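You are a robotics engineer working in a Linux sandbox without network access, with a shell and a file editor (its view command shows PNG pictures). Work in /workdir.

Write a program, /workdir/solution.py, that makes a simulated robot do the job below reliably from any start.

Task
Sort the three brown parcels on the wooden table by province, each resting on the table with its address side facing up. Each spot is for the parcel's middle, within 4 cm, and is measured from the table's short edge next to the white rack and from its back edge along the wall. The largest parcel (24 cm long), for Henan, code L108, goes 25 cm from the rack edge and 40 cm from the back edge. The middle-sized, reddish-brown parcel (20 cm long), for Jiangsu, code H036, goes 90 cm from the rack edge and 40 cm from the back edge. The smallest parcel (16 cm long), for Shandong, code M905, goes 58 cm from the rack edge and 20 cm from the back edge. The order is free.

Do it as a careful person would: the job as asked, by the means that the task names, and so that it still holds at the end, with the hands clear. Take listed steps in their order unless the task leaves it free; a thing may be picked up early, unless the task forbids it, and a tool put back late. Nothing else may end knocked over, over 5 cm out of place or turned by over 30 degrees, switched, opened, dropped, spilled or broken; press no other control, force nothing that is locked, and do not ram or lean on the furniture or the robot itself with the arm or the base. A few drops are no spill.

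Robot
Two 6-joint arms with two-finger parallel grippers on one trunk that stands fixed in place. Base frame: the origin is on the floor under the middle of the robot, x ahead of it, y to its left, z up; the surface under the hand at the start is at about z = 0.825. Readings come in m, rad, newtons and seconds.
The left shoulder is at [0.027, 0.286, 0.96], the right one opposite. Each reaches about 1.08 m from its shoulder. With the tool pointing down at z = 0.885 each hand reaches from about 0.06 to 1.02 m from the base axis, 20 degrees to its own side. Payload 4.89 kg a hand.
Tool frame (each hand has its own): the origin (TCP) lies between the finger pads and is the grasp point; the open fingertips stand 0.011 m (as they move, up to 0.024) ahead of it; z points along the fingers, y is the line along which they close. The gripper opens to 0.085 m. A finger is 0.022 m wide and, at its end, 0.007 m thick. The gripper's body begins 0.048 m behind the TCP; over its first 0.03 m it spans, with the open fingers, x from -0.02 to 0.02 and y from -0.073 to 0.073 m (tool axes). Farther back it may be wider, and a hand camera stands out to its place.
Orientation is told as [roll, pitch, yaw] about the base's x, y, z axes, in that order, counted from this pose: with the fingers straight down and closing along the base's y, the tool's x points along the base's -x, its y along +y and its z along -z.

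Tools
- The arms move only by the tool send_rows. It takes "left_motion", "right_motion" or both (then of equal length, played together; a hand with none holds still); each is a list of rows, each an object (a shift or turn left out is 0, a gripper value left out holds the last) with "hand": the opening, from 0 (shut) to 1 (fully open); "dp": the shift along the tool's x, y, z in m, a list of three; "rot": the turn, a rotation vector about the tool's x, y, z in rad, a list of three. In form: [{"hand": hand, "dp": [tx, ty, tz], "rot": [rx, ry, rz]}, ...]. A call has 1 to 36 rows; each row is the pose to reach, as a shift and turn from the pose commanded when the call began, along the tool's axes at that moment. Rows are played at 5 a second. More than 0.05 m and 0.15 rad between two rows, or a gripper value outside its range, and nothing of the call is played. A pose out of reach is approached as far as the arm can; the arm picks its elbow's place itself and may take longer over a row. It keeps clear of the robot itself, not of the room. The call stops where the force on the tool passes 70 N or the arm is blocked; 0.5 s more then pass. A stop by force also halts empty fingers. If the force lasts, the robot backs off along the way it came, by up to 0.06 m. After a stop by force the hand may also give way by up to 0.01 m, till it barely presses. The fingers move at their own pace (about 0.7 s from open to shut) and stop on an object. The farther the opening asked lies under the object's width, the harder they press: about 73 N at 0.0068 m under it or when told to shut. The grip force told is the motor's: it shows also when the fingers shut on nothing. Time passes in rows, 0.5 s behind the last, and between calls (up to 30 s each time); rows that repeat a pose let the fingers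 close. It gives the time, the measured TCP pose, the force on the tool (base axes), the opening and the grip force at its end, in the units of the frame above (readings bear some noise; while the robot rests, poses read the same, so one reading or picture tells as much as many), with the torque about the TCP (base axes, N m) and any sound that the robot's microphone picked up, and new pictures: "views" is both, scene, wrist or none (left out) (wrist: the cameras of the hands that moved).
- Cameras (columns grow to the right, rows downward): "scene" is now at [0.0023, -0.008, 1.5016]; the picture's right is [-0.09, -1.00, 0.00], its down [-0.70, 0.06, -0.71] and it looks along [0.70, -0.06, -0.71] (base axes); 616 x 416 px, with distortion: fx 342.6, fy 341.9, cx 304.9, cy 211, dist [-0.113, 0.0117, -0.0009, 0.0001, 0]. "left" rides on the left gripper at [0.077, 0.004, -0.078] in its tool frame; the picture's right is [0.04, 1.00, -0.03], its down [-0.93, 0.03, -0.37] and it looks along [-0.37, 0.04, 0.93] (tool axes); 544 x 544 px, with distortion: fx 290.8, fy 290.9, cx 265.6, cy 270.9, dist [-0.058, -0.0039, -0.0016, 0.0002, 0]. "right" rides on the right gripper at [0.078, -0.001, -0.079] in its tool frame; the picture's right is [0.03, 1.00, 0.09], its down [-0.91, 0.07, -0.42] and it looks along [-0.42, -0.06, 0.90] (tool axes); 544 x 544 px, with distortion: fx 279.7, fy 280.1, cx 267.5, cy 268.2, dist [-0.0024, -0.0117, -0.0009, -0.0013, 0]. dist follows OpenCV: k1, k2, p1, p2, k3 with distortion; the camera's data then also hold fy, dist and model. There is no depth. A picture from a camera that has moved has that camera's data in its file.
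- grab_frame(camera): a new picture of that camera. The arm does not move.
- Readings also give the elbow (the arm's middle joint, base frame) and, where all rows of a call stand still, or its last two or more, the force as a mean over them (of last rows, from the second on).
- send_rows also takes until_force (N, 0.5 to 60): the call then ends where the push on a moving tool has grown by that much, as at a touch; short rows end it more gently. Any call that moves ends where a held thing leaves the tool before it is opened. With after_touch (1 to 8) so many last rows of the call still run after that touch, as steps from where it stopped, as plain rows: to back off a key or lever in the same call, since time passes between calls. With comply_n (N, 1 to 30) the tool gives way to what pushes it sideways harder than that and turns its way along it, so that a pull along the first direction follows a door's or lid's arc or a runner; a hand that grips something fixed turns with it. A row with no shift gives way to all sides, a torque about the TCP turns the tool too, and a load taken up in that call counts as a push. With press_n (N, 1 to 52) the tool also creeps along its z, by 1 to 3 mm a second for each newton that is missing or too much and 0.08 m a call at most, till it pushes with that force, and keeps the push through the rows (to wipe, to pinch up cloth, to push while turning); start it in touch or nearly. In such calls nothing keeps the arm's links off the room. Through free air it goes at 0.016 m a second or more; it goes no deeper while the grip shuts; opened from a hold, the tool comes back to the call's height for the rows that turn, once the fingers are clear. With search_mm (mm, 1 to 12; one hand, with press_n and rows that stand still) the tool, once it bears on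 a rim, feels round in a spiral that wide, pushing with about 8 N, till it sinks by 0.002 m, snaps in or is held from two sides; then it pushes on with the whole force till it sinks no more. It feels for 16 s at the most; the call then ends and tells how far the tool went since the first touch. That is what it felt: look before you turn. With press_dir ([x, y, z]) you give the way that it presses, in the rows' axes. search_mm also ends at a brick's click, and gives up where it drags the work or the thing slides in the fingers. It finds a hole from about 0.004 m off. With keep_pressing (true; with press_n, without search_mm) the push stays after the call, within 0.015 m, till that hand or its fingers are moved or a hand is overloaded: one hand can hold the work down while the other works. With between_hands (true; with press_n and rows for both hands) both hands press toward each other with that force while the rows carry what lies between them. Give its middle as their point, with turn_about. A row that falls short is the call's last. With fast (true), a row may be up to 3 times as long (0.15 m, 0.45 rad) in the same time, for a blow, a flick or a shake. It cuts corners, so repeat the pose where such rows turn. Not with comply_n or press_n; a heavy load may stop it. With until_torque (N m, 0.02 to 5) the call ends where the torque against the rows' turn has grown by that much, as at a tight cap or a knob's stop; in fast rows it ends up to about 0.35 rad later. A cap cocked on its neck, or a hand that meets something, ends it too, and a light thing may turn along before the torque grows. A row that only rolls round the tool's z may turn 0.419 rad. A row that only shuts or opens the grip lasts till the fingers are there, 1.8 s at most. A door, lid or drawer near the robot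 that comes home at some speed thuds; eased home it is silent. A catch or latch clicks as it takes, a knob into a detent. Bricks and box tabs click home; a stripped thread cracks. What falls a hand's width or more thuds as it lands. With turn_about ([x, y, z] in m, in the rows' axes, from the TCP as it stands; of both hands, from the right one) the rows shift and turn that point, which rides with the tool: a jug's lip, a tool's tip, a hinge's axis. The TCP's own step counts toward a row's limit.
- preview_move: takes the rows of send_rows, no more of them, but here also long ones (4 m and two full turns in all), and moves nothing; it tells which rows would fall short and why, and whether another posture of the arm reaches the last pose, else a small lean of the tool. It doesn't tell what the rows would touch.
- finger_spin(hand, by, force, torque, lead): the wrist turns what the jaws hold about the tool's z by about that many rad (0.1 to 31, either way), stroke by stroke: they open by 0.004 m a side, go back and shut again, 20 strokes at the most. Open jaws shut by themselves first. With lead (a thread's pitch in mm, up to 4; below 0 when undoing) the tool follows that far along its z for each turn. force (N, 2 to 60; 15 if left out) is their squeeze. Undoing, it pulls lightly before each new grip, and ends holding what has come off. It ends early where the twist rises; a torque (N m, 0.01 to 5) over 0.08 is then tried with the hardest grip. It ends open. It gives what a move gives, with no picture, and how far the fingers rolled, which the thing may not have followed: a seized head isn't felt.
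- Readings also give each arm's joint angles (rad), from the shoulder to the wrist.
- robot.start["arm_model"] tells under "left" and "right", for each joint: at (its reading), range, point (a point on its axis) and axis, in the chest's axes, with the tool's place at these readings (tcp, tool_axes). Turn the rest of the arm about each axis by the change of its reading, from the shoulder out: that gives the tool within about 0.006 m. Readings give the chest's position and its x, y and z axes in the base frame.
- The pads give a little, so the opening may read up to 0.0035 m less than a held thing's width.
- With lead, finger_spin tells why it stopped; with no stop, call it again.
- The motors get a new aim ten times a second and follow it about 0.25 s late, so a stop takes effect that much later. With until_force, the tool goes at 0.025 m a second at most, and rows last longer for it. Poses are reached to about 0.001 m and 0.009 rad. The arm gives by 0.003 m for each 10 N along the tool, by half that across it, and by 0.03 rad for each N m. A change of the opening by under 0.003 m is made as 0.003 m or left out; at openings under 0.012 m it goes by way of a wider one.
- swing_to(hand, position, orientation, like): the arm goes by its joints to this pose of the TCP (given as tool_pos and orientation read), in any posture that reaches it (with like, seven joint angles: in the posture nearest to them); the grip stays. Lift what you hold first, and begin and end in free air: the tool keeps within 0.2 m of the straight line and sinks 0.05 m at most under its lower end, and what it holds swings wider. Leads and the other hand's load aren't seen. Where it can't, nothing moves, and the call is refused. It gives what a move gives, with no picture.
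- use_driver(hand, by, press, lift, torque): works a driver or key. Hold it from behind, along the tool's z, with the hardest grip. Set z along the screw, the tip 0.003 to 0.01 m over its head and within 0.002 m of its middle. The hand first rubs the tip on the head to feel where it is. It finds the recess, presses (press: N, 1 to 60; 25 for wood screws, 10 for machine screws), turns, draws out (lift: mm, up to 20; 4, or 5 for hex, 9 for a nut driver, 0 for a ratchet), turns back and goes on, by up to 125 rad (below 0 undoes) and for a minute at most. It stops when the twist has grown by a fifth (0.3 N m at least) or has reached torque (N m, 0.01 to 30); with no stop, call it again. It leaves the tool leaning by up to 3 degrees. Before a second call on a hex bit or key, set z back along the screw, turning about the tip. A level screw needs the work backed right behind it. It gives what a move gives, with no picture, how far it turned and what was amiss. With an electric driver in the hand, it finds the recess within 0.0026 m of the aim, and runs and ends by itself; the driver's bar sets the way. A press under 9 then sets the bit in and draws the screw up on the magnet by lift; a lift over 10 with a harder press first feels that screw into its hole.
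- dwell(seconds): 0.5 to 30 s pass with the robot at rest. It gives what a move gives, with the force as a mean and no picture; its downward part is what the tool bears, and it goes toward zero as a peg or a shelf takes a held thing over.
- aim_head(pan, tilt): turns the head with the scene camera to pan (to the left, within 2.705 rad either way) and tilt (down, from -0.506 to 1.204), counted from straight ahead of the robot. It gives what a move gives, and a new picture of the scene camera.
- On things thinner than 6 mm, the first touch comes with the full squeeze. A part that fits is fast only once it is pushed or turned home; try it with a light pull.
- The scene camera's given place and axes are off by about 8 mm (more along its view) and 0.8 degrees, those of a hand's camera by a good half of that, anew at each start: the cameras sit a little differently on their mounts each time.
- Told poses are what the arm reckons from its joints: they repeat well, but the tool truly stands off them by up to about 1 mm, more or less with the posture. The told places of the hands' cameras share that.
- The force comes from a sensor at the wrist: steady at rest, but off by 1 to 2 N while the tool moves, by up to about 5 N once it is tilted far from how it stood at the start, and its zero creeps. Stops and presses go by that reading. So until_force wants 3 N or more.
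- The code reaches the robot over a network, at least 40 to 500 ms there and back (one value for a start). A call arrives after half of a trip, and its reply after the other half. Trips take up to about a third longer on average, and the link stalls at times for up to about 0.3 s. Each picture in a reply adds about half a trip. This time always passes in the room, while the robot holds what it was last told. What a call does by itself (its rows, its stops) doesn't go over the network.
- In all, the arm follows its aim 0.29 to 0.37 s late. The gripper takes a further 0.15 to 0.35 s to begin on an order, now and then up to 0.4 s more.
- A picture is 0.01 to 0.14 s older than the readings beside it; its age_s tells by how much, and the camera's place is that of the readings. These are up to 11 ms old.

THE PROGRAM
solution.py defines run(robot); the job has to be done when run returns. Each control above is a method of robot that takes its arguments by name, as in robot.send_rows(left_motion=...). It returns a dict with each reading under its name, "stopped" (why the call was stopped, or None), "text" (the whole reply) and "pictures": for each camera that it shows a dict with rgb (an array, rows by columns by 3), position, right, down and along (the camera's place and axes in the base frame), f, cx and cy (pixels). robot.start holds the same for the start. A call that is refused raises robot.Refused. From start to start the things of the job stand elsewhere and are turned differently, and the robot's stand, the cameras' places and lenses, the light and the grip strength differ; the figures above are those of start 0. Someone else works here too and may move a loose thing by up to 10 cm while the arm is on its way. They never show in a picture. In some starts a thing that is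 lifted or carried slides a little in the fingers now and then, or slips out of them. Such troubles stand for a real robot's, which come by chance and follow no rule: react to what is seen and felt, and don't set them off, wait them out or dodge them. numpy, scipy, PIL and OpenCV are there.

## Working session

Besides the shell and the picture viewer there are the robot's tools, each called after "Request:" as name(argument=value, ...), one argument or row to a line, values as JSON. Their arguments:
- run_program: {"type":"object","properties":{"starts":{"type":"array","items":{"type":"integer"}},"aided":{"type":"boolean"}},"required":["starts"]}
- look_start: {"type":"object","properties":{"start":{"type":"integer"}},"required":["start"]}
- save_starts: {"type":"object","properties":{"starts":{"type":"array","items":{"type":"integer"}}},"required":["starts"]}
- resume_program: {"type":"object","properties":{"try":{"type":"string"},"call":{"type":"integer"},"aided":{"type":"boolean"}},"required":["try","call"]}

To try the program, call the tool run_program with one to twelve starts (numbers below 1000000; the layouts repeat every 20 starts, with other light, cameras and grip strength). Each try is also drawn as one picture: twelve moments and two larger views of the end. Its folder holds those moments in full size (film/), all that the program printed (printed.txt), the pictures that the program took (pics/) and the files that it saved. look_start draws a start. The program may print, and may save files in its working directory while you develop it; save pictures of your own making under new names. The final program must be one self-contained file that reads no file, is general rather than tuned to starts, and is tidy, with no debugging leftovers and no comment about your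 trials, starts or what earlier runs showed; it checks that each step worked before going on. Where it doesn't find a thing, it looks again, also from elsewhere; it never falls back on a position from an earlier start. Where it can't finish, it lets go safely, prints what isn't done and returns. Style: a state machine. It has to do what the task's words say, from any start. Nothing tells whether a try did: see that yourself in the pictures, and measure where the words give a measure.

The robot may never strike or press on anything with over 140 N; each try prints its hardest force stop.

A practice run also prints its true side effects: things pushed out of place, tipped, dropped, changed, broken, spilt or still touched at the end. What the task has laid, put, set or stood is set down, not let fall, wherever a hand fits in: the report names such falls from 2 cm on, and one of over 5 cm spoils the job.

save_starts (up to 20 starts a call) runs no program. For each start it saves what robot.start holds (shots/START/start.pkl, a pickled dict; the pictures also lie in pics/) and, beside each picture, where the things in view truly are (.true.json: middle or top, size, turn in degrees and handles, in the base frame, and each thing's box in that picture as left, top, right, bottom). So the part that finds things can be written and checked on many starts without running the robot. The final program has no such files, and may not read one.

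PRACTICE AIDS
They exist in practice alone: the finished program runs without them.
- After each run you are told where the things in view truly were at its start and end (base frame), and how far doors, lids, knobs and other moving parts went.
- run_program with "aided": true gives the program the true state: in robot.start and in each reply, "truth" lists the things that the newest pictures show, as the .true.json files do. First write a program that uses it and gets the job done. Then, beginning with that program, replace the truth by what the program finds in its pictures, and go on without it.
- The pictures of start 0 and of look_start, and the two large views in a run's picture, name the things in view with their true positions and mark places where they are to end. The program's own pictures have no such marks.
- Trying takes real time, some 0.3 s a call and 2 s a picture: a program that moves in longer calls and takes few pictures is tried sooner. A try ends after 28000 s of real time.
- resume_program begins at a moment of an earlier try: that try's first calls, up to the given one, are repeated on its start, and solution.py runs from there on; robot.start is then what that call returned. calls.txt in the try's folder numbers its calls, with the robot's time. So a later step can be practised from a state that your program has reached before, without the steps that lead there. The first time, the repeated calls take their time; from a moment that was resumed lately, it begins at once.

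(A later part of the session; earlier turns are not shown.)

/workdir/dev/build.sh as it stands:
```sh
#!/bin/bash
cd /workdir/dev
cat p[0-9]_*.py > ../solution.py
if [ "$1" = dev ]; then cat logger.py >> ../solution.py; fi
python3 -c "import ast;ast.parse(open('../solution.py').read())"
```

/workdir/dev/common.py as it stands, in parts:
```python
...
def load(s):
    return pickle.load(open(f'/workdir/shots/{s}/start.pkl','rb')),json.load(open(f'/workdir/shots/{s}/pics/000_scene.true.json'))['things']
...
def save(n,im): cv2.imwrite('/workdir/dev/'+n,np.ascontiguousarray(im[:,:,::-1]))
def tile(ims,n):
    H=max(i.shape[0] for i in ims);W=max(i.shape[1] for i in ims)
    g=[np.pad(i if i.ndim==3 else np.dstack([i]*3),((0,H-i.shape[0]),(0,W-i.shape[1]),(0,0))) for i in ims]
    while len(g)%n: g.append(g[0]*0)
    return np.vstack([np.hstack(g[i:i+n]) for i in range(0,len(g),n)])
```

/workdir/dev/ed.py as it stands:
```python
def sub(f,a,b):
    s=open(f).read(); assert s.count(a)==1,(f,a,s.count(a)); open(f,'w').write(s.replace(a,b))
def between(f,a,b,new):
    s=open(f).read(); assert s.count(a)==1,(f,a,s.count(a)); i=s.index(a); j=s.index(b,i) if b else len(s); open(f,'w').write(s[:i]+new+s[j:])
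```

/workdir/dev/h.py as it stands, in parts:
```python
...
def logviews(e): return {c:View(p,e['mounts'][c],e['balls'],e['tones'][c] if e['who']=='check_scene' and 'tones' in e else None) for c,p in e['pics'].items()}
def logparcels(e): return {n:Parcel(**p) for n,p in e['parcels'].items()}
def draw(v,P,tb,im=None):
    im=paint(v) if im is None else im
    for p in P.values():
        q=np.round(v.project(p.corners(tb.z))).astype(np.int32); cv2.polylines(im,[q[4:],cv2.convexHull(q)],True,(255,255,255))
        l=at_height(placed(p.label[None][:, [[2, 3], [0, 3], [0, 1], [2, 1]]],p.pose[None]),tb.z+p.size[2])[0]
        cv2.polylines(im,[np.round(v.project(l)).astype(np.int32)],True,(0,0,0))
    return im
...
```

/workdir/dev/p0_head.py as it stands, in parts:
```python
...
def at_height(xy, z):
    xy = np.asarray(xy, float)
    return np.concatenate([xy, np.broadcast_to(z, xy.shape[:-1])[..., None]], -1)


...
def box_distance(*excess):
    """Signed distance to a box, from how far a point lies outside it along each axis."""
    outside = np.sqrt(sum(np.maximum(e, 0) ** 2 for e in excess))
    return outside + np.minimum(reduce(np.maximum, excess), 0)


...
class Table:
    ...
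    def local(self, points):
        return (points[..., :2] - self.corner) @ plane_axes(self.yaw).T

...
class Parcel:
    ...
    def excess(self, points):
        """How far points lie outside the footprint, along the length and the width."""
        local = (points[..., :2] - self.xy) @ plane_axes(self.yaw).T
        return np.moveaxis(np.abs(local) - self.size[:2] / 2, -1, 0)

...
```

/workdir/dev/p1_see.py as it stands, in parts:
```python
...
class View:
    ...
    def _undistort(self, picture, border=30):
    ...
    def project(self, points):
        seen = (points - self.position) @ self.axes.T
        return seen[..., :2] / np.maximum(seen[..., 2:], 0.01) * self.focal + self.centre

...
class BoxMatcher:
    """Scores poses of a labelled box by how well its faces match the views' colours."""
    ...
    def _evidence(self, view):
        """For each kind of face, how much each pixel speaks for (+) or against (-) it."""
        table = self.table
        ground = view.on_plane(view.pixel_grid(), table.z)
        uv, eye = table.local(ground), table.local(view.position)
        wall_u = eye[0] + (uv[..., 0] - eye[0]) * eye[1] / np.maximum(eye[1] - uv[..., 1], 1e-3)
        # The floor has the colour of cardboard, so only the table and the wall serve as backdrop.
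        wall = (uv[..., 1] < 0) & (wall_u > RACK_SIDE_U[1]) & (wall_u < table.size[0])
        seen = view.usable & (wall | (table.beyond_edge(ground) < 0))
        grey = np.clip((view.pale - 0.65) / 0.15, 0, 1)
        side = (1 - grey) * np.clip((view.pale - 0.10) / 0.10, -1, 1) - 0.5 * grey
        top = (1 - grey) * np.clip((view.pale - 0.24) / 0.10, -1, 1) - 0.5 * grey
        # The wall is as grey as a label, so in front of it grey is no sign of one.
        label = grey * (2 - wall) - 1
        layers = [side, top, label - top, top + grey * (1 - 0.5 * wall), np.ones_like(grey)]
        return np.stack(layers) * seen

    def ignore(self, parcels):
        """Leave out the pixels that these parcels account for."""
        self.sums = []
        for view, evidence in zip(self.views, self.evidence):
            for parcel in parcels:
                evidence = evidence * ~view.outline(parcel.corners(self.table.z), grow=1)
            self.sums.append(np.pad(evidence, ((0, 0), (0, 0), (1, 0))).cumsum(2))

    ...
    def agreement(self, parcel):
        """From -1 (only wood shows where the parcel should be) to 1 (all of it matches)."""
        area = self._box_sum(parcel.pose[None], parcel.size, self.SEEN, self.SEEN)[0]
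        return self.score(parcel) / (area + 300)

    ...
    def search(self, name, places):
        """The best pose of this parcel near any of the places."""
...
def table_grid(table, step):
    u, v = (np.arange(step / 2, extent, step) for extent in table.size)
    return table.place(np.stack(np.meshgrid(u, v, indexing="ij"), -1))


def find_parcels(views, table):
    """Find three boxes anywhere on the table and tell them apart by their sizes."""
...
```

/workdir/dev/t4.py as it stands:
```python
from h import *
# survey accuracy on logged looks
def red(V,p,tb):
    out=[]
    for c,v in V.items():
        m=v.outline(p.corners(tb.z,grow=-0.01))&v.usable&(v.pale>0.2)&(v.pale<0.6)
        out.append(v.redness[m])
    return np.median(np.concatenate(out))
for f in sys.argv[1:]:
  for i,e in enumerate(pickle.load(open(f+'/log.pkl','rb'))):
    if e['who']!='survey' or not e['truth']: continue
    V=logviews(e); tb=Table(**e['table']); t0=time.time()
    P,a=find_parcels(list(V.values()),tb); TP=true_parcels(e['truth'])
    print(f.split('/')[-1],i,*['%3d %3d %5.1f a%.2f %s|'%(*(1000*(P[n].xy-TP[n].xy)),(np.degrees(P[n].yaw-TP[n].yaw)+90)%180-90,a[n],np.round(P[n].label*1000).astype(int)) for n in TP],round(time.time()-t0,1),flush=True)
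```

View /workdir/dev/v.png

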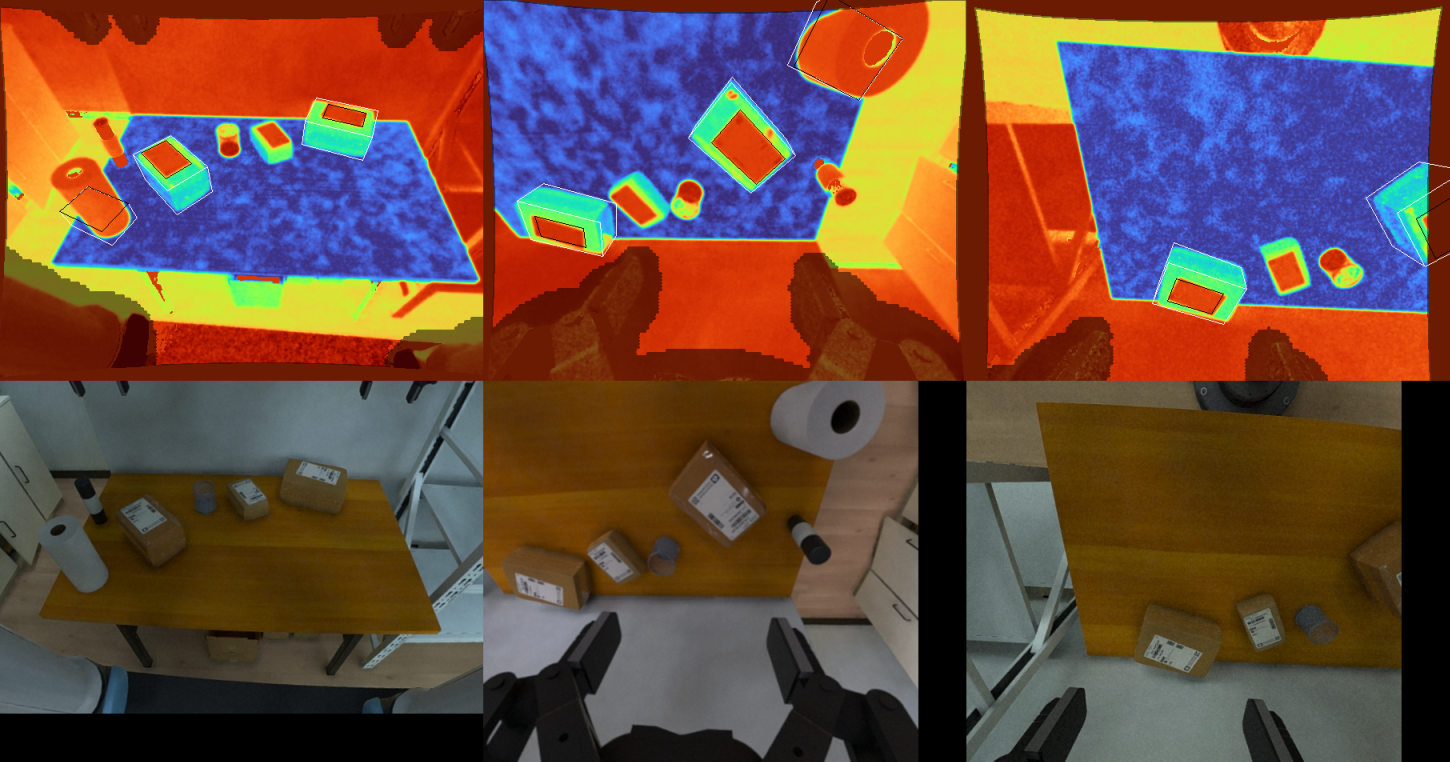

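```bash
cd /workdir/dev && export OMP_NUM_THREADS=1 && cat > e.py <<'EOF'
from ed import *
f='p1_see.py'
sub(f,'top + grey * (1 - 0.5 * wall), np.ones_like(grey)]','top + 0.5 * grey, np.ones_like(grey)]')
EOF
python3 e.py; (python3 t4.py ../runs/013_start5 ../runs/013_start1 ../runs/013_start2 ../runs/011_start0 > a.txt &  python3 t4.py ../runs/013_start13 ../runs/013_start3 ../runs/013_start4 ../runs/012_start17 > b.txt; wait); cat a.txt b.txt
```

```text
013_start5 2   2  -1  -4.3 a0.73 [-81 -53  65  36]|   0  -7  -1.6 a0.72 [-53 -35  92  48]|   0  -3   1.3 a0.71 [-69 -44  59  31]| 5.3
013_start5 5   2  -1  -4.2 a0.73 [-80 -52  64  37]|   0  -6  -1.2 a0.69 [-56 -35 102  47]|   0  -3   2.0 a0.71 [-69 -44  59  31]| 5.3
013_start5 8   2  -2  -4.0 a0.73 [-80 -52  65  37]|   0  -5  -0.2 a0.65 [-55 -34 102  46]|   0  -3   2.1 a0.71 [-69 -44  59  31]| 5.2
013_start5 11   3  -1  -4.3 a0.73 [-81 -52  64  37]|   1  -6   0.8 a0.74 [-61 -43  89  46]|   1  -2   1.4 a0.71 [-69 -44  59  30]| 5.1
013_start5 15   2  -1  -4.3 a0.73 [-81 -52  64  37]|   1  -7  -0.2 a0.73 [-56 -42  92  47]|   1  -3   1.4 a0.70 [-69 -44  59  31]| 5.0
013_start5 18   3  -1  -4.3 a0.73 [-80 -53  65  37]|   0  -8  -0.2 a0.72 [-57 -43  92  47]|   0  -3   1.6 a0.70 [-69 -45  59  30]| 5.4
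013_start5 21   3  -2  -4.6 a0.73 [-80 -53  65  37]|   0  -8  -0.3 a0.72 [-56 -43  93  47]|  -1   0   0.6 a0.70 [-68 -46  60  28]| 5.0
013_start5 25   3  -1  -4.5 a0.73 [-80 -53  65  37]|   1  -8  -0.2 a0.74 [-57 -42  92  48]|  -2  -1   0.1 a0.71 [-68 -46  62  30]| 4.8
013_start5 28   4   0  -4.3 a0.80 [-81 -54  69  37]|   1  -8  -0.2 a0.73 [-57 -43  92  47]|  -2  -1  -0.5 a0.71 [-67 -46  62  30]| 4.8
013_start5 32   3   0  -5.3 a0.76 [-80 -56  70  35]|   0  -8  -0.2 a0.74 [-57 -43  92  47]|  -1   0  -0.4 a0.70 [-62 -29  68  46]| 4.5
013_start5 33   6   0  -4.6 a0.77 [-82 -56  69  37]|   0  -8  -0.0 a0.75 [-53 -43  93  47]|   0  -2  -1.4 a0.68 [-68 -45  62  30]| 4.9
013_start5 36   5   0  -4.7 a0.78 [-83 -56  68  37]|   0  -8  -0.0 a0.75 [-54 -43  92  47]|   0  -2  -1.5 a0.69 [-68 -45  62  31]| 4.9
013_start5 37   1   2  -3.2 a0.74 [-82 -56  69  35]|   3  -6  -0.0 a0.78 [-60 -42  89  48]|  -2   0   1.7 a0.72 [-69 -44  61  28]| 4.7
013_start1 2   1   0  -3.1 a0.79 [-83 -54  67  36]|  -1   2   1.0 a0.75 [-57 -44  92  45]|  -4  -2   2.4 a0.77 [-54 -33  71  44]| 5.2
013_start1 4   1   0  -1.9 a0.78 [-83 -53  68  36]|   0   1   0.4 a0.75 [-94 -46  55  43]|  -2  -2   2.0 a0.79 [-55 -33  72  44]| 4.8
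013_start1 8   0   0  -1.7 a0.78 [-83 -54  68  35]|  -2   2  -1.3 a0.75 [-56 -43  94  46]|  -3  -2   2.1 a0.78 [-55 -33  72  44]| 5.3
013_start1 11  -1   0  -1.9 a0.78 [-82 -56  70  36]|  -2   2  -1.4 a0.75 [-93 -47  56  43]|  -3  -2   2.3 a0.78 [-55 -33  72  44]| 5.7
013_start1 15   1  -2  -4.2 a0.80 [-83 -56  69  37]|  -2   2  -1.3 a0.76 [-56 -43  94  47]|  -3  -2   2.2 a0.78 [-56 -34  72  44]| 5.6
013_start1 18   0  -2  -4.3 a0.80 [-82 -56  70  36]|  -2   1  -0.9 a0.76 [-93 -46  55  42]|  -3  -2   2.5 a0.78 [-55 -34  72  44]| 5.1
013_start1 21   0  -2  -4.3 a0.80 [-82 -56  70  37]|  -1   2  -1.0 a0.76 [-55 -42  93  46]|  -2  -1   1.4 a0.75 [-57 -33  71  44]| 5.1
013_start1 26   0  -2  -4.2 a0.80 [-83 -56  69  37]|  -1   1  -0.8 a0.77 [-55 -42  94  46]|  -1   1   2.3 a0.78 [-57 -36  71  42]| 4.9
013_start1 29   0  -3  -4.3 a0.80 [-83 -56  70  37]|  -1   2  -0.9 a0.76 [-93 -46  55  42]|  -2   0   2.3 a0.77 [-58 -36  71  43]| 5.0
013_start2 2  -2  -2  -3.7 a0.79 [-82 -57  71  33]|   0   3   0.4 a0.63 [-61 -38  89  53]|  -2  -1   2.0 a0.81 [-57 -33  72  44]| 4.8
013_start2 8  -2  -3  -5.0 a0.78 [-70 -32  83  59]|   0   2   0.4 a0.69 [-61 -38  90  53]|  -2  -1   2.0 a0.81 [-57 -34  72  43]| 4.9
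013_start2 12  -2  -3  -5.0 a0.78 [-70 -32  83  59]|   0   2   0.4 a0.68 [-61 -38  90  52]|  -3   0   1.8 a0.83 [-58 -34  71  44]| 5.3
013_start2 15  -3  -3  -5.0 a0.77 [-83 -59  70  32]|   0   2  -1.3 a0.77 [-61 -39  89  51]|  -3   0   1.8 a0.83 [-58 -34  71  44]| 4.9
013_start2 19  -2  -3  -5.0 a0.77 [-70 -32  83  59]|  -1   2  -0.8 a0.68 [-61 -41  90  49]|  -3   0   1.8 a0.83 [-58 -34  71  44]| 5.0
013_start2 23  -3  -2  -3.9 a0.77 [-69 -33  84  58]|  -1   2  -0.8 a0.67 [-61 -41  90  49]|  -3  -1   2.2 a0.81 [-58 -35  72  44]| 4.8
013_start2 26  -2  -2  -4.4 a0.78 [-84 -59  70  32]|  -1   2  -0.8 a0.66 [-61 -41  90  49]|  -4  -1   2.6 a0.82 [-58 -36  72  43]| 4.9
011_start0 2  -7  -1  -2.0 a0.82 [-74 -49  72  40]|  -8   0   0.3 a0.68 [-93 -48  56  42]| -10  -1   2.9 a0.72 [-67 -44  59  34]| 5.1
011_start0 5  -8  -3  -1.8 a0.74 [-70 -49  76  40]|  -7   0  -0.6 a0.66 [-93 -46  56  41]| -10   0   2.4 a0.72 [-68 -44  60  33]| 5.5
011_start0 8  -7  -2  -2.8 a0.78 [-76 -48  72  39]|  -8   1  -0.0 a0.65 [-95 -49  56  43]|  -7  -2   3.3 a0.69 [-57 -34  69  42]| 5.3
011_start0 13  -6  -2  -2.4 a0.78 [-76 -48  73  39]|  -8   1   0.1 a0.67 [-95 -48  56  43]| -11  -2   2.3 a0.73 [-68 -43  60  34]| 5.5
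011_start0 17  -7  -1  -4.6 a0.81 [-78 -50  72  39]|  -8   1   0.6 a0.69 [-94 -48  55  42]| -10   0   2.1 a0.73 [-70 -44  59  33]| 5.5
011_start0 21 -11  -2  -5.0 a0.75 [-74 -53  76  37]|  -6   0  -0.4 a0.68 [-94 -45  55  42]| -11   0   1.9 a0.73 [-70 -44  59  34]| 5.3
011_start0 25  -5   0  -5.0 a0.75 [-80 -51  70  38]|  -8   1   0.0 a0.66 [-95 -48  56  43]| -11  -2   2.6 a0.70 [-68 -44  60  34]| 4.9
011_start0 29  -6   0  -2.3 a0.75 [-78 -51  71  39]|  -7   1  -0.1 a0.66 [-96 -48  56  43]| -11  -2   2.8 a0.71 [-69 -44  60  34]| 4.9
011_start0 31  -6   0  -2.2 a0.82 [-76 -51  71  40]|  -8   0   0.4 a0.69 [-94 -48  56  42]| -11   0   2.4 a0.73 [-70 -44  59  34]| 5.4
011_start0 35  -8   0  -2.6 a0.73 [-74 -52  73  39]|  -8   1  -0.9 a0.68 [-93 -47  56  41]| -11   0   2.0 a0.73 [-70 -44  59  34]| 5.0
011_start0 40  -5   2  -5.6 a0.74 [-81 -54  70  35]|  -8   1  -0.2 a0.65 [-95 -48  56  43]| -10  -1   2.5 a0.70 [-68 -44  60  34]| 4.7
011_start0 44  -4   1  -3.8 a0.75 [-82 -53  67  36]|  -8   1  -0.0 a0.65 [-95 -48  56  43]| -11  -2   2.5 a0.71 [-60 -34  68  44]| 4.7
011_start0 48  -5   1  -5.3 a0.74 [-81 -53  69  36]|  -8   1  -0.2 a0.65 [-95 -48  56  42]| -10  -2   2.7 a0.70 [-69 -44  60  34]| 4.6
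011_start0 53  -3  -1  -5.8 a0.67 [-80 -49  70  40]| -10   1   0.4 a0.72 [-93 -48  58  42]| -10   0   2.5 a0.74 [-71 -44  59  34]| 5.0
011_start0 57  -2  -1  -5.5 a0.67 [-81 -48  69  41]| -10   1  -0.3 a0.68 [-93 -48  57  43]| -10   0   2.2 a0.75 [-70 -44  59  34]| 4.4
011_start0 61  -2  -1  -5.6 a0.67 [-81 -48  70  41]| -11   0  -0.0 a0.70 [-93 -48  59  43]| -11   0   2.7 a0.74 [-70 -44  59  34]| 4.6
011_start0 63  -6  -2  -6.1 a0.65 [-78 -50  71  39]|  -7   1   0.2 a0.71 [-94 -46  55  42]| -10   0   1.9 a0.74 [-71 -44  58  34]| 4.6
011_start0 65  -6   1  -5.9 a0.74 [-81 -54  70  35]|  -9   0  -0.2 a0.68 [-94 -48  57  43]| -10  -2   2.8 a0.75 [-69 -43  60  34]| 4.5
011_start0 67  -3  -1  -6.3 a0.67 [-80 -49  70  41]| -10   0  -0.1 a0.70 [-93 -48  58  44]| -11   0   2.1 a0.74 [-70 -44  59  34]| 4.4
011_start0 69  -6  -2  -6.2 a0.64 [-78 -50  72  39]|  -7   1   0.1 a0.71 [-94 -46  55  42]| -10   0   2.0 a0.74 [-58 -34  71  44]| 4.3
011_start0 73  -7  -1  -5.5 a0.65 [-78 -51  71  38]|  -7   1   0.2 a0.71 [-94 -46  55  42]| -11   0   1.9 a0.74 [-69 -43  60  34]| 4.4
013_start13 2   0  -4  -5.7 a0.64 [-85 -49  66  42]|   1   3  -0.2 a0.47 [-57 -36  91  53]|  -2   4   2.3 a0.82 [-60 -35  70  44]| 5.0
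013_start13 4   1  -2  -5.2 a0.66 [-87 -51  64  41]|   2   2   0.8 a0.42 [-57 -34  90  55]|  -3   2   2.4 a0.81 [-58 -34  71  44]| 5.3
013_start13 7   1  -5  -5.4 a0.66 [-88 -48  64  44]|   1   2  -0.1 a0.42 [-57 -35  91  55]|  -3   2   2.2 a0.80 [-58 -34  71  44]| 5.0
013_start13 10  -3  -2  -7.1 a0.67 [-84 -51  68  41]|   1   2   0.1 a0.42 [-58 -35  90  55]|  -3   2   2.2 a0.80 [-58 -34  71  44]| 5.1
013_start13 13  -2  -4  -3.4 a0.69 [-82 -51  68  43]|   2   2   0.8 a0.45 [-58 -34  90  55]|  -3   2   2.3 a0.81 [-58 -34  71  44]| 4.9
013_start13 17  -2  -4  -5.5 a0.58 [-86 -50  68  41]|   1   2   0.0 a0.43 [-58 -35  90  55]|  -3   2   2.5 a0.80 [-58 -34  71  44]| 5.0
013_start13 20  -2  -4  -5.4 a0.58 [-68 -41  86  50]|   1  19  -1.1 a0.35 [-75 -36  73  53]|  -3   2   2.5 a0.80 [-58 -34  71  45]| 5.2
013_start13 23  -3  -4  -5.4 a0.58 [-68 -40  85  50]|   1  20  -1.1 a0.35 [-76 -37  72  52]|  -4   2   2.1 a0.81 [-57 -35  72  44]| 5.4
013_start13 26  -2  -4  -5.8 a0.58 [-85 -50  68  41]|   1  19  -1.1 a0.36 [-75 -36  73  54]|  -3   1   2.2 a0.79 [-58 -34  72  45]| 5.0
013_start13 27  -3   1  -4.0 a0.74 [-84 -54  69  36]|  -1   5  -0.8 a0.45 [-60 -38  88  51]|  -3   3   2.4 a0.81 [-58 -35  72  44]| 4.8
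013_start13 28  -2   0  -5.5 a0.71 [-85 -53  68  38]|   0   4  -1.0 a0.38 [-60 -34  88  54]|  -3   3   2.7 a0.80 [-58 -34  71  45]| 4.9
013_start13 29  -2  -4  -5.2 a0.60 [-86 -50  68  41]|   2  19  -1.4 a0.36 [-76 -35  72  54]|  -3   1   2.6 a0.79 [-58 -34  72  45]| 5.1
013_start13 30  -3   1  -3.3 a0.75 [-69 -36  84  54]|   0   4  -0.3 a0.45 [-60 -37  88  53]|  -3   3   2.5 a0.81 [-58 -35  72  44]| 4.9
013_start13 31  -2   0  -5.1 a0.72 [-68 -38  85  53]|   2   3  -1.2 a0.38 [-59 -33  89  54]|  -3   3   2.6 a0.81 [-58 -35  71  44]| 4.9
013_start13 32  -2  -4  -5.7 a0.58 [-67 -41  86  50]|   3  19  -1.2 a0.35 [-75 -34  73  54]|  -3   1   2.6 a0.79 [-58 -34  72  45]| 5.1
013_start13 33  -3   1  -3.4 a0.75 [-69 -36  84  54]|  -1   4  -0.9 a0.47 [-59 -38  89  51]|  -2   3   2.5 a0.81 [-58 -35  72  44]| 4.9
013_start13 34  -2   0  -5.5 a0.71 [-85 -54  68  38]|   2   2  -1.4 a0.38 [-59 -33  89  55]|  -3   2   2.8 a0.80 [-58 -35  71  45]| 5.5
013_start13 35  -2  -3  -5.3 a0.60 [-85 -51  68  41]|   4  20  -1.4 a0.37 [-77 -33  71  55]|  -3   1   2.7 a0.79 [-57 -34  72  45]| 5.3
013_start13 36  -3   1  -3.4 a0.75 [-70 -36  84  54]|  -1   5  -0.4 a0.46 [-60 -38  88  51]|  -3   3   2.5 a0.81 [-58 -36  72  44]| 4.8
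013_start13 37  -2   0  -5.5 a0.72 [-85 -53  68  38]|   0   3  -1.1 a0.39 [-59 -36  89  53]|  -2   2   2.5 a0.80 [-58 -34  71  45]| 5.2
013_start13 38  -2  -4  -5.5 a0.58 [-85 -50  68  41]|   3  19  -1.2 a0.35 [-76 -34  72  54]|  -3   1   2.2 a0.79 [-58 -34  72  45]| 5.0
013_start13 39  -3   1  -3.3 a0.75 [-84 -54  69  36]|   0   4  -0.4 a0.47 [-59 -37  89  53]|  -3   3   2.4 a0.81 [-58 -35  71  44]| 4.7
013_start13 40  -2   0  -5.0 a0.73 [-69 -38  85  54]|   0   4  -1.2 a0.39 [-60 -36  88  53]|  -3   2   2.7 a0.81 [-58 -34  71  45]| 4.8
013_start13 41  -2  -4  -5.6 a0.58 [-67 -41  86  50]|   2  19  -1.2 a0.36 [-75 -35  73  54]|  -3   1   2.8 a0.79 [-57 -35  72  45]| 5.2
013_start3 2   0  -3  -3.0 a0.67 [-80 -44  66  43]|   2  -3   0.3 a0.69 [-61 -41 102  48]|  -1  -3   2.1 a0.77 [-53 -33  73  44]| 4.8
013_start3 5   0  -4  -3.5 a0.66 [-80 -44  68  43]|   2  -3   1.1 a0.70 [-61 -42 102  47]|  -1  -3   2.1 a0.77 [-53 -33  73  44]| 4.9
013_start3 10   0  -3  -3.4 a0.67 [-81 -43  66  42]|   0  -4  -1.1 a0.73 [-60 -42  89  48]|  -1  -4   2.0 a0.77 [-53 -32  73  44]| 4.7
013_start3 13   1  -4  -3.1 a0.67 [-81 -43  66  44]|   0  -3  -0.9 a0.73 [-60 -42  90  48]|  -2  -3   2.1 a0.79 [-53 -33  73  44]| 4.6
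013_start3 19   1  -3  -3.3 a0.57 [-83 -49  66  40]|   0  -3  -0.9 a0.73 [-60 -42  90  48]|  -2  -3   2.1 a0.79 [-54 -33  73  44]| 4.7
013_start3 22   3  -3  -4.6 a0.54 [-81 -46  65  40]|   0  -3  -0.8 a0.73 [-60 -42  90  48]|  -3  -3   2.1 a0.79 [-53 -33  73  44]| 4.9
013_start3 25   3  -3  -4.5 a0.54 [-81 -46  66  41]|   0  -3  -0.9 a0.72 [-60 -42  90  48]|  -2  -3   2.4 a0.78 [-54 -33  72  44]| 5.1
013_start4 2   7  -4  -1.6 a0.78 [-67 -35  85  54]|   5  -2  -1.1 a0.82 [-55 -42 102  50]|   6  -1   1.7 a0.81 [-73 -46  57  33]| 5.8
013_start4 5   6  -5  -1.5 a0.80 [-67 -36  86  55]|   4  -1  -1.2 a0.82 [-98 -51  54  42]|   5  -2   1.7 a0.80 [-73 -46  57  33]| 5.7
013_start4 9   8  -3  -3.8 a0.78 [-67 -33  84  57]|   5  -2  -1.1 a0.82 [-55 -42 102  50]|   6  -1   1.2 a0.80 [-72 -45  57  33]| 5.5
013_start4 11   9  -3  -2.1 a0.79 [-69 -36  83  55]|   7   0  -0.5 a0.89 [-58 -44  91  25]|   6  -1   1.2 a0.80 [-58 -33  72  46]| 5.3
013_start4 14   8  -3  -2.2 a0.79 [-68 -36  84  55]|   5  -1   0.9 a0.89 [-57 -43  93  31]|   7  -1   1.2 a0.80 [-72 -46  58  33]| 5.5
013_start4 18   8  -3  -2.3 a0.79 [-68 -36  84  55]|   7  -3   0.4 a0.88 [-58 -40  95  49]|   6  -2   1.2 a0.80 [-58 -33  73  46]| 4.8
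013_start4 21   9  -3  -2.0 a0.79 [-68 -36  83  55]|   8  -3   0.4 a0.88 [-58 -40  94  48]|   7  -1   0.9 a0.80 [-58 -34  73  46]| 4.8Traceback (most recent call last):
  File "/workdir/dev/t4.py", line 10, in <module>
    for i,e in enumerate(pickle.load(open(f+'/log.pkl','rb'))):
                                     ~~~~^^^^^^^^^^^^^^^^^^^
FileNotFoundError: [Errno 2] No such file or directory: '../runs/012_start17/log.pkl'
```

```bash
cd /workdir/dev && export OMP_NUM_THREADS=1 && cat > t7.py <<'EOF'
from h import *
ims=[]
for a in sys.argv[1:]:
    f,i,k=a.split(':'); e=pickle.load(open(f'../runs/{f}/log.pkl','rb'))[int(i)]
    V=logviews(e); tb=Table(**e['table'])
    if e['who']=='check_scene': P=logparcels(e)
    else: P,a=find_parcels(list(V.values()),tb); print(a)
    p=[p for n,p in P.items() if n[0]==k][0]
    for c,v in V.items():
        q=v.project(at_height(p.xy,tb.z+.06))
        raw=v._undistort(e['pics'][c]); raw=np.clip(raw*1.6,0,255).astype(np.uint8)
        for im in (draw(v,P,tb),raw):
            ims.append(cv2.resize(cv2.getRectSubPix(im,(150,150),tuple(map(float,q))),None,fx=1.7,fy=1.7))
save('v.png',tile(ims,6))
EOF
python3 t7.py 013_start13:20:J 013_start13:4:J 013_start3:22:H
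```

```text
{'Henan L108': np.float64(0.580031813119104), 'Jiangsu H036': np.float64(0.34595789615101513), 'Shandong M905': np.float64(0.7958860257600683)}
{'Henan L108': np.float64(0.6556583128573835), 'Jiangsu H036': np.float64(0.41955837974885074), 'Shandong M905': np.float64(0.8056942446674985)}
{'Henan L108': np.float64(0.5357266160232829), 'Jiangsu H036': np.float64(0.7251515458866528), 'Shandong M905': np.float64(0.7861625333111868)}
```

View /workdir/dev/v.png

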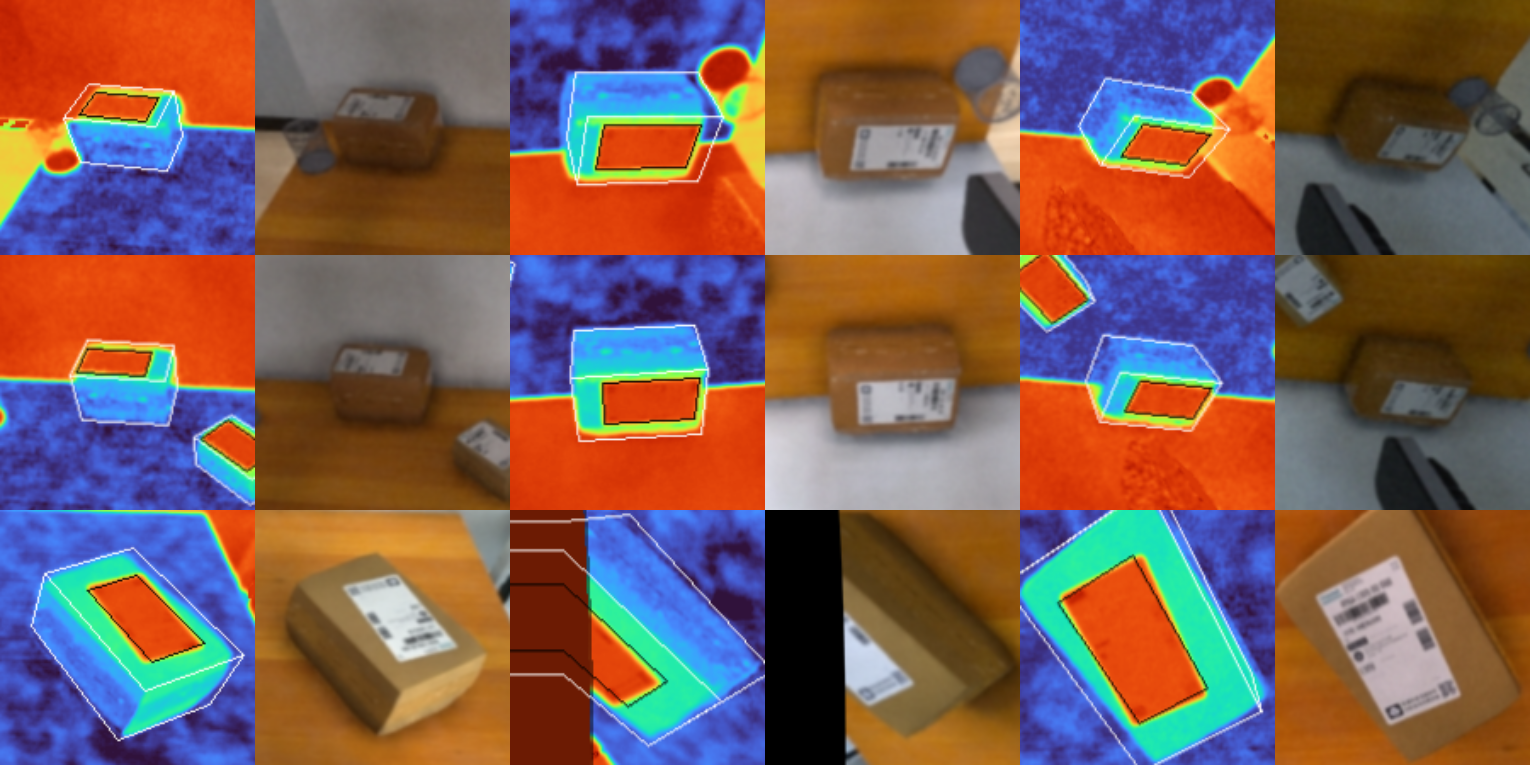

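```bash
cd /workdir/dev && export OMP_NUM_THREADS=1 && cat > t8.py <<'EOF'
from h import *
for f in sys.argv[1:]:
  L=[e for e in pickle.load(open(f+'/log.pkl','rb')) if e['who']=='survey']
  for e in (L[0],L[-1]):
    V=list(logviews(e).values()); tb=Table(**e['table'])
    P,a=find_parcels(V,tb); m=BoxMatcher(V,tb); m.ignore(P.values())
    pl=table_grid(tb,.025).reshape(-1,2)
    for p in P.values(): pl=pl[box_distance(*p.excess(pl))>.04]
    q=m.search('Shandong M905',pl); print(f[-8:],np.round(list(a.values()),2),'4th',round(m.agreement(q),2),np.round(tb.local(q.xy),2))
EOF
python3 t8.py ../runs/013_start{1,2,3,4,5,13} ../runs/011_start0; ./build.sh dev
```

```text
3_start1 [0.79 0.75 0.77] 4th 0.52 [0.1  0.22]
3_start1 [0.8  0.76 0.77] 4th 0.33 [1.23 0.4 ]
3_start2 [0.79 0.63 0.81] 4th 0.13 [0.17 0.01]
3_start2 [0.78 0.66 0.82] 4th 0.14 [0.17 0.01]
3_start3 [0.67 0.69 0.77] 4th 0.06 [-0.02  0.19]
3_start3 [0.54 0.72 0.78] 4th 0.18 [1.24 0.13]
3_start4 [0.78 0.82 0.81] 4th 0.32 [-0.02  0.7 ]
3_start4 [0.79 0.88 0.8 ] 4th 0.29 [-0.02  0.7 ]
3_start5 [0.73 0.72 0.71] 4th 0.0 [0.3  0.05]
3_start5 [0.74 0.78 0.72] 4th 0.13 [1.14 0.68]
_start13 [0.64 0.47 0.82] 4th 0.4 [1.23 0.07]
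_start13 [0.58 0.36 0.79] 4th 0.39 [1.24 0.07]
1_start0 [0.82 0.68 0.72] 4th 0.01 [0.13 0.06]
1_start0 [0.65 0.71 0.74] 4th 0.33 [-0.04  0.17]
```

Request:
run_program(
  starts=[13,11,12,5],
  aided=true,
)

```text
start 13: the program ran to its end; ended at 448 s after 202 calls; force stops 0; side effects: none; picture: runs/018_start13/film.png
truly, at the start (base frame, m): parcel middle [0.85, -0.384, 0.819], turned 100.0 degrees; wooden table top [0.682, 0.001, 0.762], turned -94.0 degrees; parcel middle [0.963, 0.205, 0.823], turned -5.0 degrees; parcel middle [0.741, -0.052, 0.8], turned -48.0 degrees
truly, at the end (base frame, m): parcel middle [0.609, -0.348, 0.819], turned 113.0 degrees; wooden table top [0.682, 0.001, 0.762], turned -94.0 degrees; parcel middle [0.946, 0.379, 0.823], turned 18.0 degrees; parcel middle [0.827, -0.031, 0.8], turned -62.0 degrees
  t33 est H(-1,-4,-5) J(2,2,0) S(-2,4,2) -> H r 11cm/9 tilt12 cpu6 end H(-5,-1,0) F3
  t73 est H(0,-5,-6) J(2,3,0) S(-2,4,2) -> H r 23cm/19 tilt26 cpu3 end H(4,-13,0) F11
  t124 est H(0,0,-4) J(2,3,0) S(-2,5,2) -> H r 1cm/0 tilt0 cpu3 end H(0,1,-2) F2
  t162 est H(0,0,-4) J(2,2,0) S(-1,4,2) -> J l 16cm/31 tilt24 cpu1 end J(-11,-11,8) F1
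  t211 est H(0,-1,-4) J(-1,4,0) S(-2,4,2) -> S l 3cm/0 tilt0 cpu0 end S(0,0,0) F1
  t243 est H(-1,-1,-4) J(0,4,0) S(-2,4,2) -> S l 7cm/-19 tilt0 cpu0 end S(-1,4,0) F1
  t278 est H(-1,-1,-4) J(0,3,0) S(-3,2,1) PLAN: no free way for Jiangsu H036
  t288 est H(0,-3,-5) J(0,3,0) S(-4,2,2) PLAN: no free way for Jiangsu H036
  t300 est H(-2,2,-3) J(-3,4,0) S(-3,3,2) PLAN: no free way for Jiangsu H036
  t310 est H(0,-1,-5) J(-2,3,0) S(-4,2,1) PLAN: no free way for Jiangsu H036
  t320 est H(0,-3,-4) J(0,3,0) S(-4,2,2) PLAN: no free way for Jiangsu H036
  t332 est H(-2,2,-3) J(-1,4,0) S(-3,3,2) PLAN: no free way for Jiangsu H036
  t342 est H(0,-1,-4) J(-1,4,0) S(-3,2,1) PLAN: no free way for Jiangsu H036
  t353 est H(0,-3,-5) J(0,3,0) S(-4,2,2) PLAN: no free way for Jiangsu H036
  t365 est H(-2,1,-3) J(-3,4,0) S(-2,3,2) PLAN: no free way for Jiangsu H036
  t375 est H(-1,-1,-4) J(0,4,0) S(-3,2,1) PLAN: no free way for Jiangsu H036
  t385 est H(0,-3,-4) J(0,3,0) S(-3,2,2) PLAN: no free way for Jiangsu H036
  t397 est H(-2,2,-3) J(-1,4,0) S(-2,3,1) PLAN: no free way for Jiangsu H036
  t406 est H(-1,-1,-4) J(0,3,0) S(-3,2,1) PLAN: no free way for Jiangsu H036
  t416 est H(-1,-2,-4) J(0,3,0) S(-4,2,2) PLAN: no free way for Jiangsu H036
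  t428 est H(-2,1,-4) J(-3,4,0) S(-2,3,2) PLAN: no free way for Jiangsu H036
  t437 est H(-1,0,-4) J(0,3,0) S(-3,2,1) PLAN: no free way for Jiangsu H036
  t447 est H(0,-3,-5) J(0,3,0) S(-4,2,2) PLAN: no free way for Jiangsu H036
Henan L108: address up, 0.5 cm from its spot
NOT DONE: Jiangsu H036 is 30.9 cm from its spot
Shandong M905: address up, 0.4 cm from its spot

start 11: the program ran to its end; ended at 321 s after 121 calls; force stops 0; side effects: none; picture: runs/018_start11/film.png
truly, at the start (base frame, m): parcel middle [0.846, -0.248, 0.812], turned -26.0 degrees; wooden table top [0.607, 0.035, 0.756], turned -85.0 degrees; parcel middle [0.822, 0.356, 0.816], turned 20.0 degrees; parcel middle [0.79, 0.103, 0.793], turned 105.0 degrees; roll of bin bags middle [0.648, 0.558, 0.851], turned 69.0 degrees
truly, at the end (base frame, m): parcel middle [0.581, -0.31, 0.812], turned -49.0 degrees; wooden table top [0.607, 0.035, 0.756], turned -85.0 degrees; parcel middle [0.53, 0.335, 0.816], turned 13.0 degrees; parcel middle [0.757, 0.028, 0.793], turned 114.0 degrees
  t43 est H(-4,0,-3) J(1,-2,1) S(-5,-1,0) -> H r 14cm/0 tilt24 cpu1 end H(-3,-7,1) F2
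  t88 est H(-4,0,-2) J(0,-3,0) S(-5,-1,0) -> H r 19cm/-15 tilt0 cpu2 end H(3,-3,0) F1
  t135 est H(-3,1,-3) J(1,-3,0) S(-4,-1,1) -> J l 8cm/8 tilt21 cpu0 end J(-1,-2,1) F1
  t188 est H(-3,1,-2) J(1,-3,1) S(-4,-1,1) -> J l 27cm/-15 tilt12 cpu0 end J(0,0,0) F0
  t239 est H(-3,1,-2) J(0,-1,-1) S(-4,-1,1) -> S l 5cm/0 tilt0 cpu0 end S(-5,-1,0) F1
  t276 est H(-3,1,-3) J(-1,-1,0) S(-3,0,1) -> S l 4cm/6 tilt24 cpu0 end S(-1,4,0) F1
  t318 est H(-4,1,-2) J(-1,0,0) S(-5,0,0) 
Henan L108: address up, 0.9 cm from its spot
Jiangsu H036: address up, 0.3 cm from its spot
Shandong M905: address up, 0.6 cm from its spot

start 12: the program ran to its end; ended at 323 s after 141 calls; force stops 0; side effects: none; picture: runs/018_start12/film.png
truly, at the start (base frame, m): parcel middle [0.582, -0.266, 0.816], turned -135.0 degrees; wooden table top [0.651, -0.058, 0.76], turned -93.0 degrees; parcel middle [0.87, 0.075, 0.82], turned 13.0 degrees; parcel middle [0.394, 0.024, 0.797], turned 144.0 degrees; roll of bin bags middle [0.421, -0.551, 0.855], turned -41.0 degrees; kitchen roll middle [0.889, -0.361, 0.875], turned -40.0 degrees; pen pot middle [0.788, -0.578, 0.809], turned 58.0 degrees
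truly, at the end (base frame, m): parcel middle [0.577, -0.403, 0.816], turned -131.0 degrees; wooden table top [0.651, -0.058, 0.76], turned -93.0 degrees; parcel middle [0.622, 0.24, 0.82], turned -33.0 degrees; parcel middle [0.803, -0.089, 0.797], turned -176.0 degrees
  t38 est H(-2,-3,-1) J(1,-1,0) S(-4,0,1) -> H r 9cm/0 tilt0 cpu9 end H(-3,-2,0) F4
  t92 est H(-1,-3,-1) J(0,-1,0) S(-4,-1,1) -> H r 9cm/7 tilt0 cpu5 end H(3,-2,0) F2
  t126 est H(-2,-2,-2) J(0,-1,0) S(-4,-1,1) -> J r 10cm/-9 tilt21 cpu3 end J(-10,-2,2) F1
  t164 est H(-1,-3,-1) J(0,0,0) S(-4,0,1) -> J l 25cm/-34 tilt24 cpu0 end J(5,10,0) F3
  t204 est H(-1,-3,-2) J(-4,-1,0) S(-4,-1,1) -> J l 1cm/0 tilt0 cpu0 end J(-1,0,0) F2
  t243 est H(-1,-3,-2) J(-3,-2,0) S(-4,-1,1) -> S l 40cm/36 tilt0 cpu0 end S(0,0,0) F0
  t292 est H(-1,-3,-2) J(-3,-2,0) S(0,0,2) -> S l 3cm/0 tilt0 cpu0 end S(0,0,0) F1
  t322 est H(-1,-3,-1) J(-3,-1,0) S(0,-1,1) 
Henan L108: address up, 1.0 cm from its spot
Jiangsu H036: address up, 0.4 cm from its spot
Shandong M905: address up, 0.0 cm from its spot

start 5: the program ran to its end; ended at 341 s after 161 calls; force stops 0; side effects: none; picture: runs/018_start5/film.png
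truly, at the start (base frame, m): parcel middle [0.901, -0.23, 0.805], turned 167.0 degrees; wooden table top [0.672, 0.04, 0.749], turned -88.0 degrees; parcel middle [0.867, 0.39, 0.809], turned -33.0 degrees; parcel middle [0.59, 0.04, 0.786], turned 117.0 degrees; pen pot middle [0.805, 0.188, 0.798], turned -166.0 degrees; kitchen roll middle [0.45, 0.514, 0.864], turned 68.0 degrees; roll of bin bags middle [0.708, 0.582, 0.844], turned -113.0 degrees
truly, at the end (base frame, m): parcel middle [0.638, -0.313, 0.805], turned 122.0 degrees; wooden table top [0.672, 0.04, 0.749], turned -88.0 degrees; parcel middle [0.616, 0.34, 0.809], turned -77.0 degrees; parcel middle [0.829, 0.034, 0.786], turned 72.0 degrees
  t48 est H(3,-1,-4) J(-1,-7,-1) S(0,-3,1) -> H r 10cm/0 tilt24 cpu1 [stop [1.2, -0.2, 1.9]] LOWER: the right hand fell 4.9 cm short (stopped in row 10 (right hand): the force on the tool change)
  t74 est H(4,-1,-4) J(-1,-6,0) S(1,-5,2) -> H r 7cm/0 tilt16 cpu1 [stop [0.5, -0.7, 0.2]] end H(0,2,0) F4
  t109 est H(3,-2,-3) J(-1,-6,0) S(1,-5,2) -> H r 24cm/-34 tilt12 cpu1 end H(-2,4,0) F5
  t155 est H(4,-3,-1) J(-2,-7,0) S(0,-2,0) -> J l 10cm/-9 tilt24 cpu0 end J(2,1,-2) F5
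  t194 est H(4,-2,-1) J(1,-8,0) S(1,-5,2) -> J l 19cm/-37 tilt0 cpu0 end J(0,5,-1) F4
  t235 est H(4,-3,0) J(1,-9,0) S(1,-5,2) -> J l 1cm/0 tilt0 cpu0 end J(0,0,0) F5
  t265 est H(4,-2,0) J(2,-10,1) S(1,-5,2) -> S l 2cm/0 tilt0 cpu0 end S(-2,0,0) F0
  t295 est H(4,-2,-1) J(1,-10,0) S(1,-5,1) -> S l 21cm/-49 tilt11 cpu0 end S(-2,-6,0) F1
  t340 est H(4,-2,-1) J(1,-10,0) S(0,-2,2) 
Henan L108: address up, 0.8 cm from its spot
Jiangsu H036: address up, 1.1 cm from its spot
Shandong M905: address up, 0.5 cm from its spot
```

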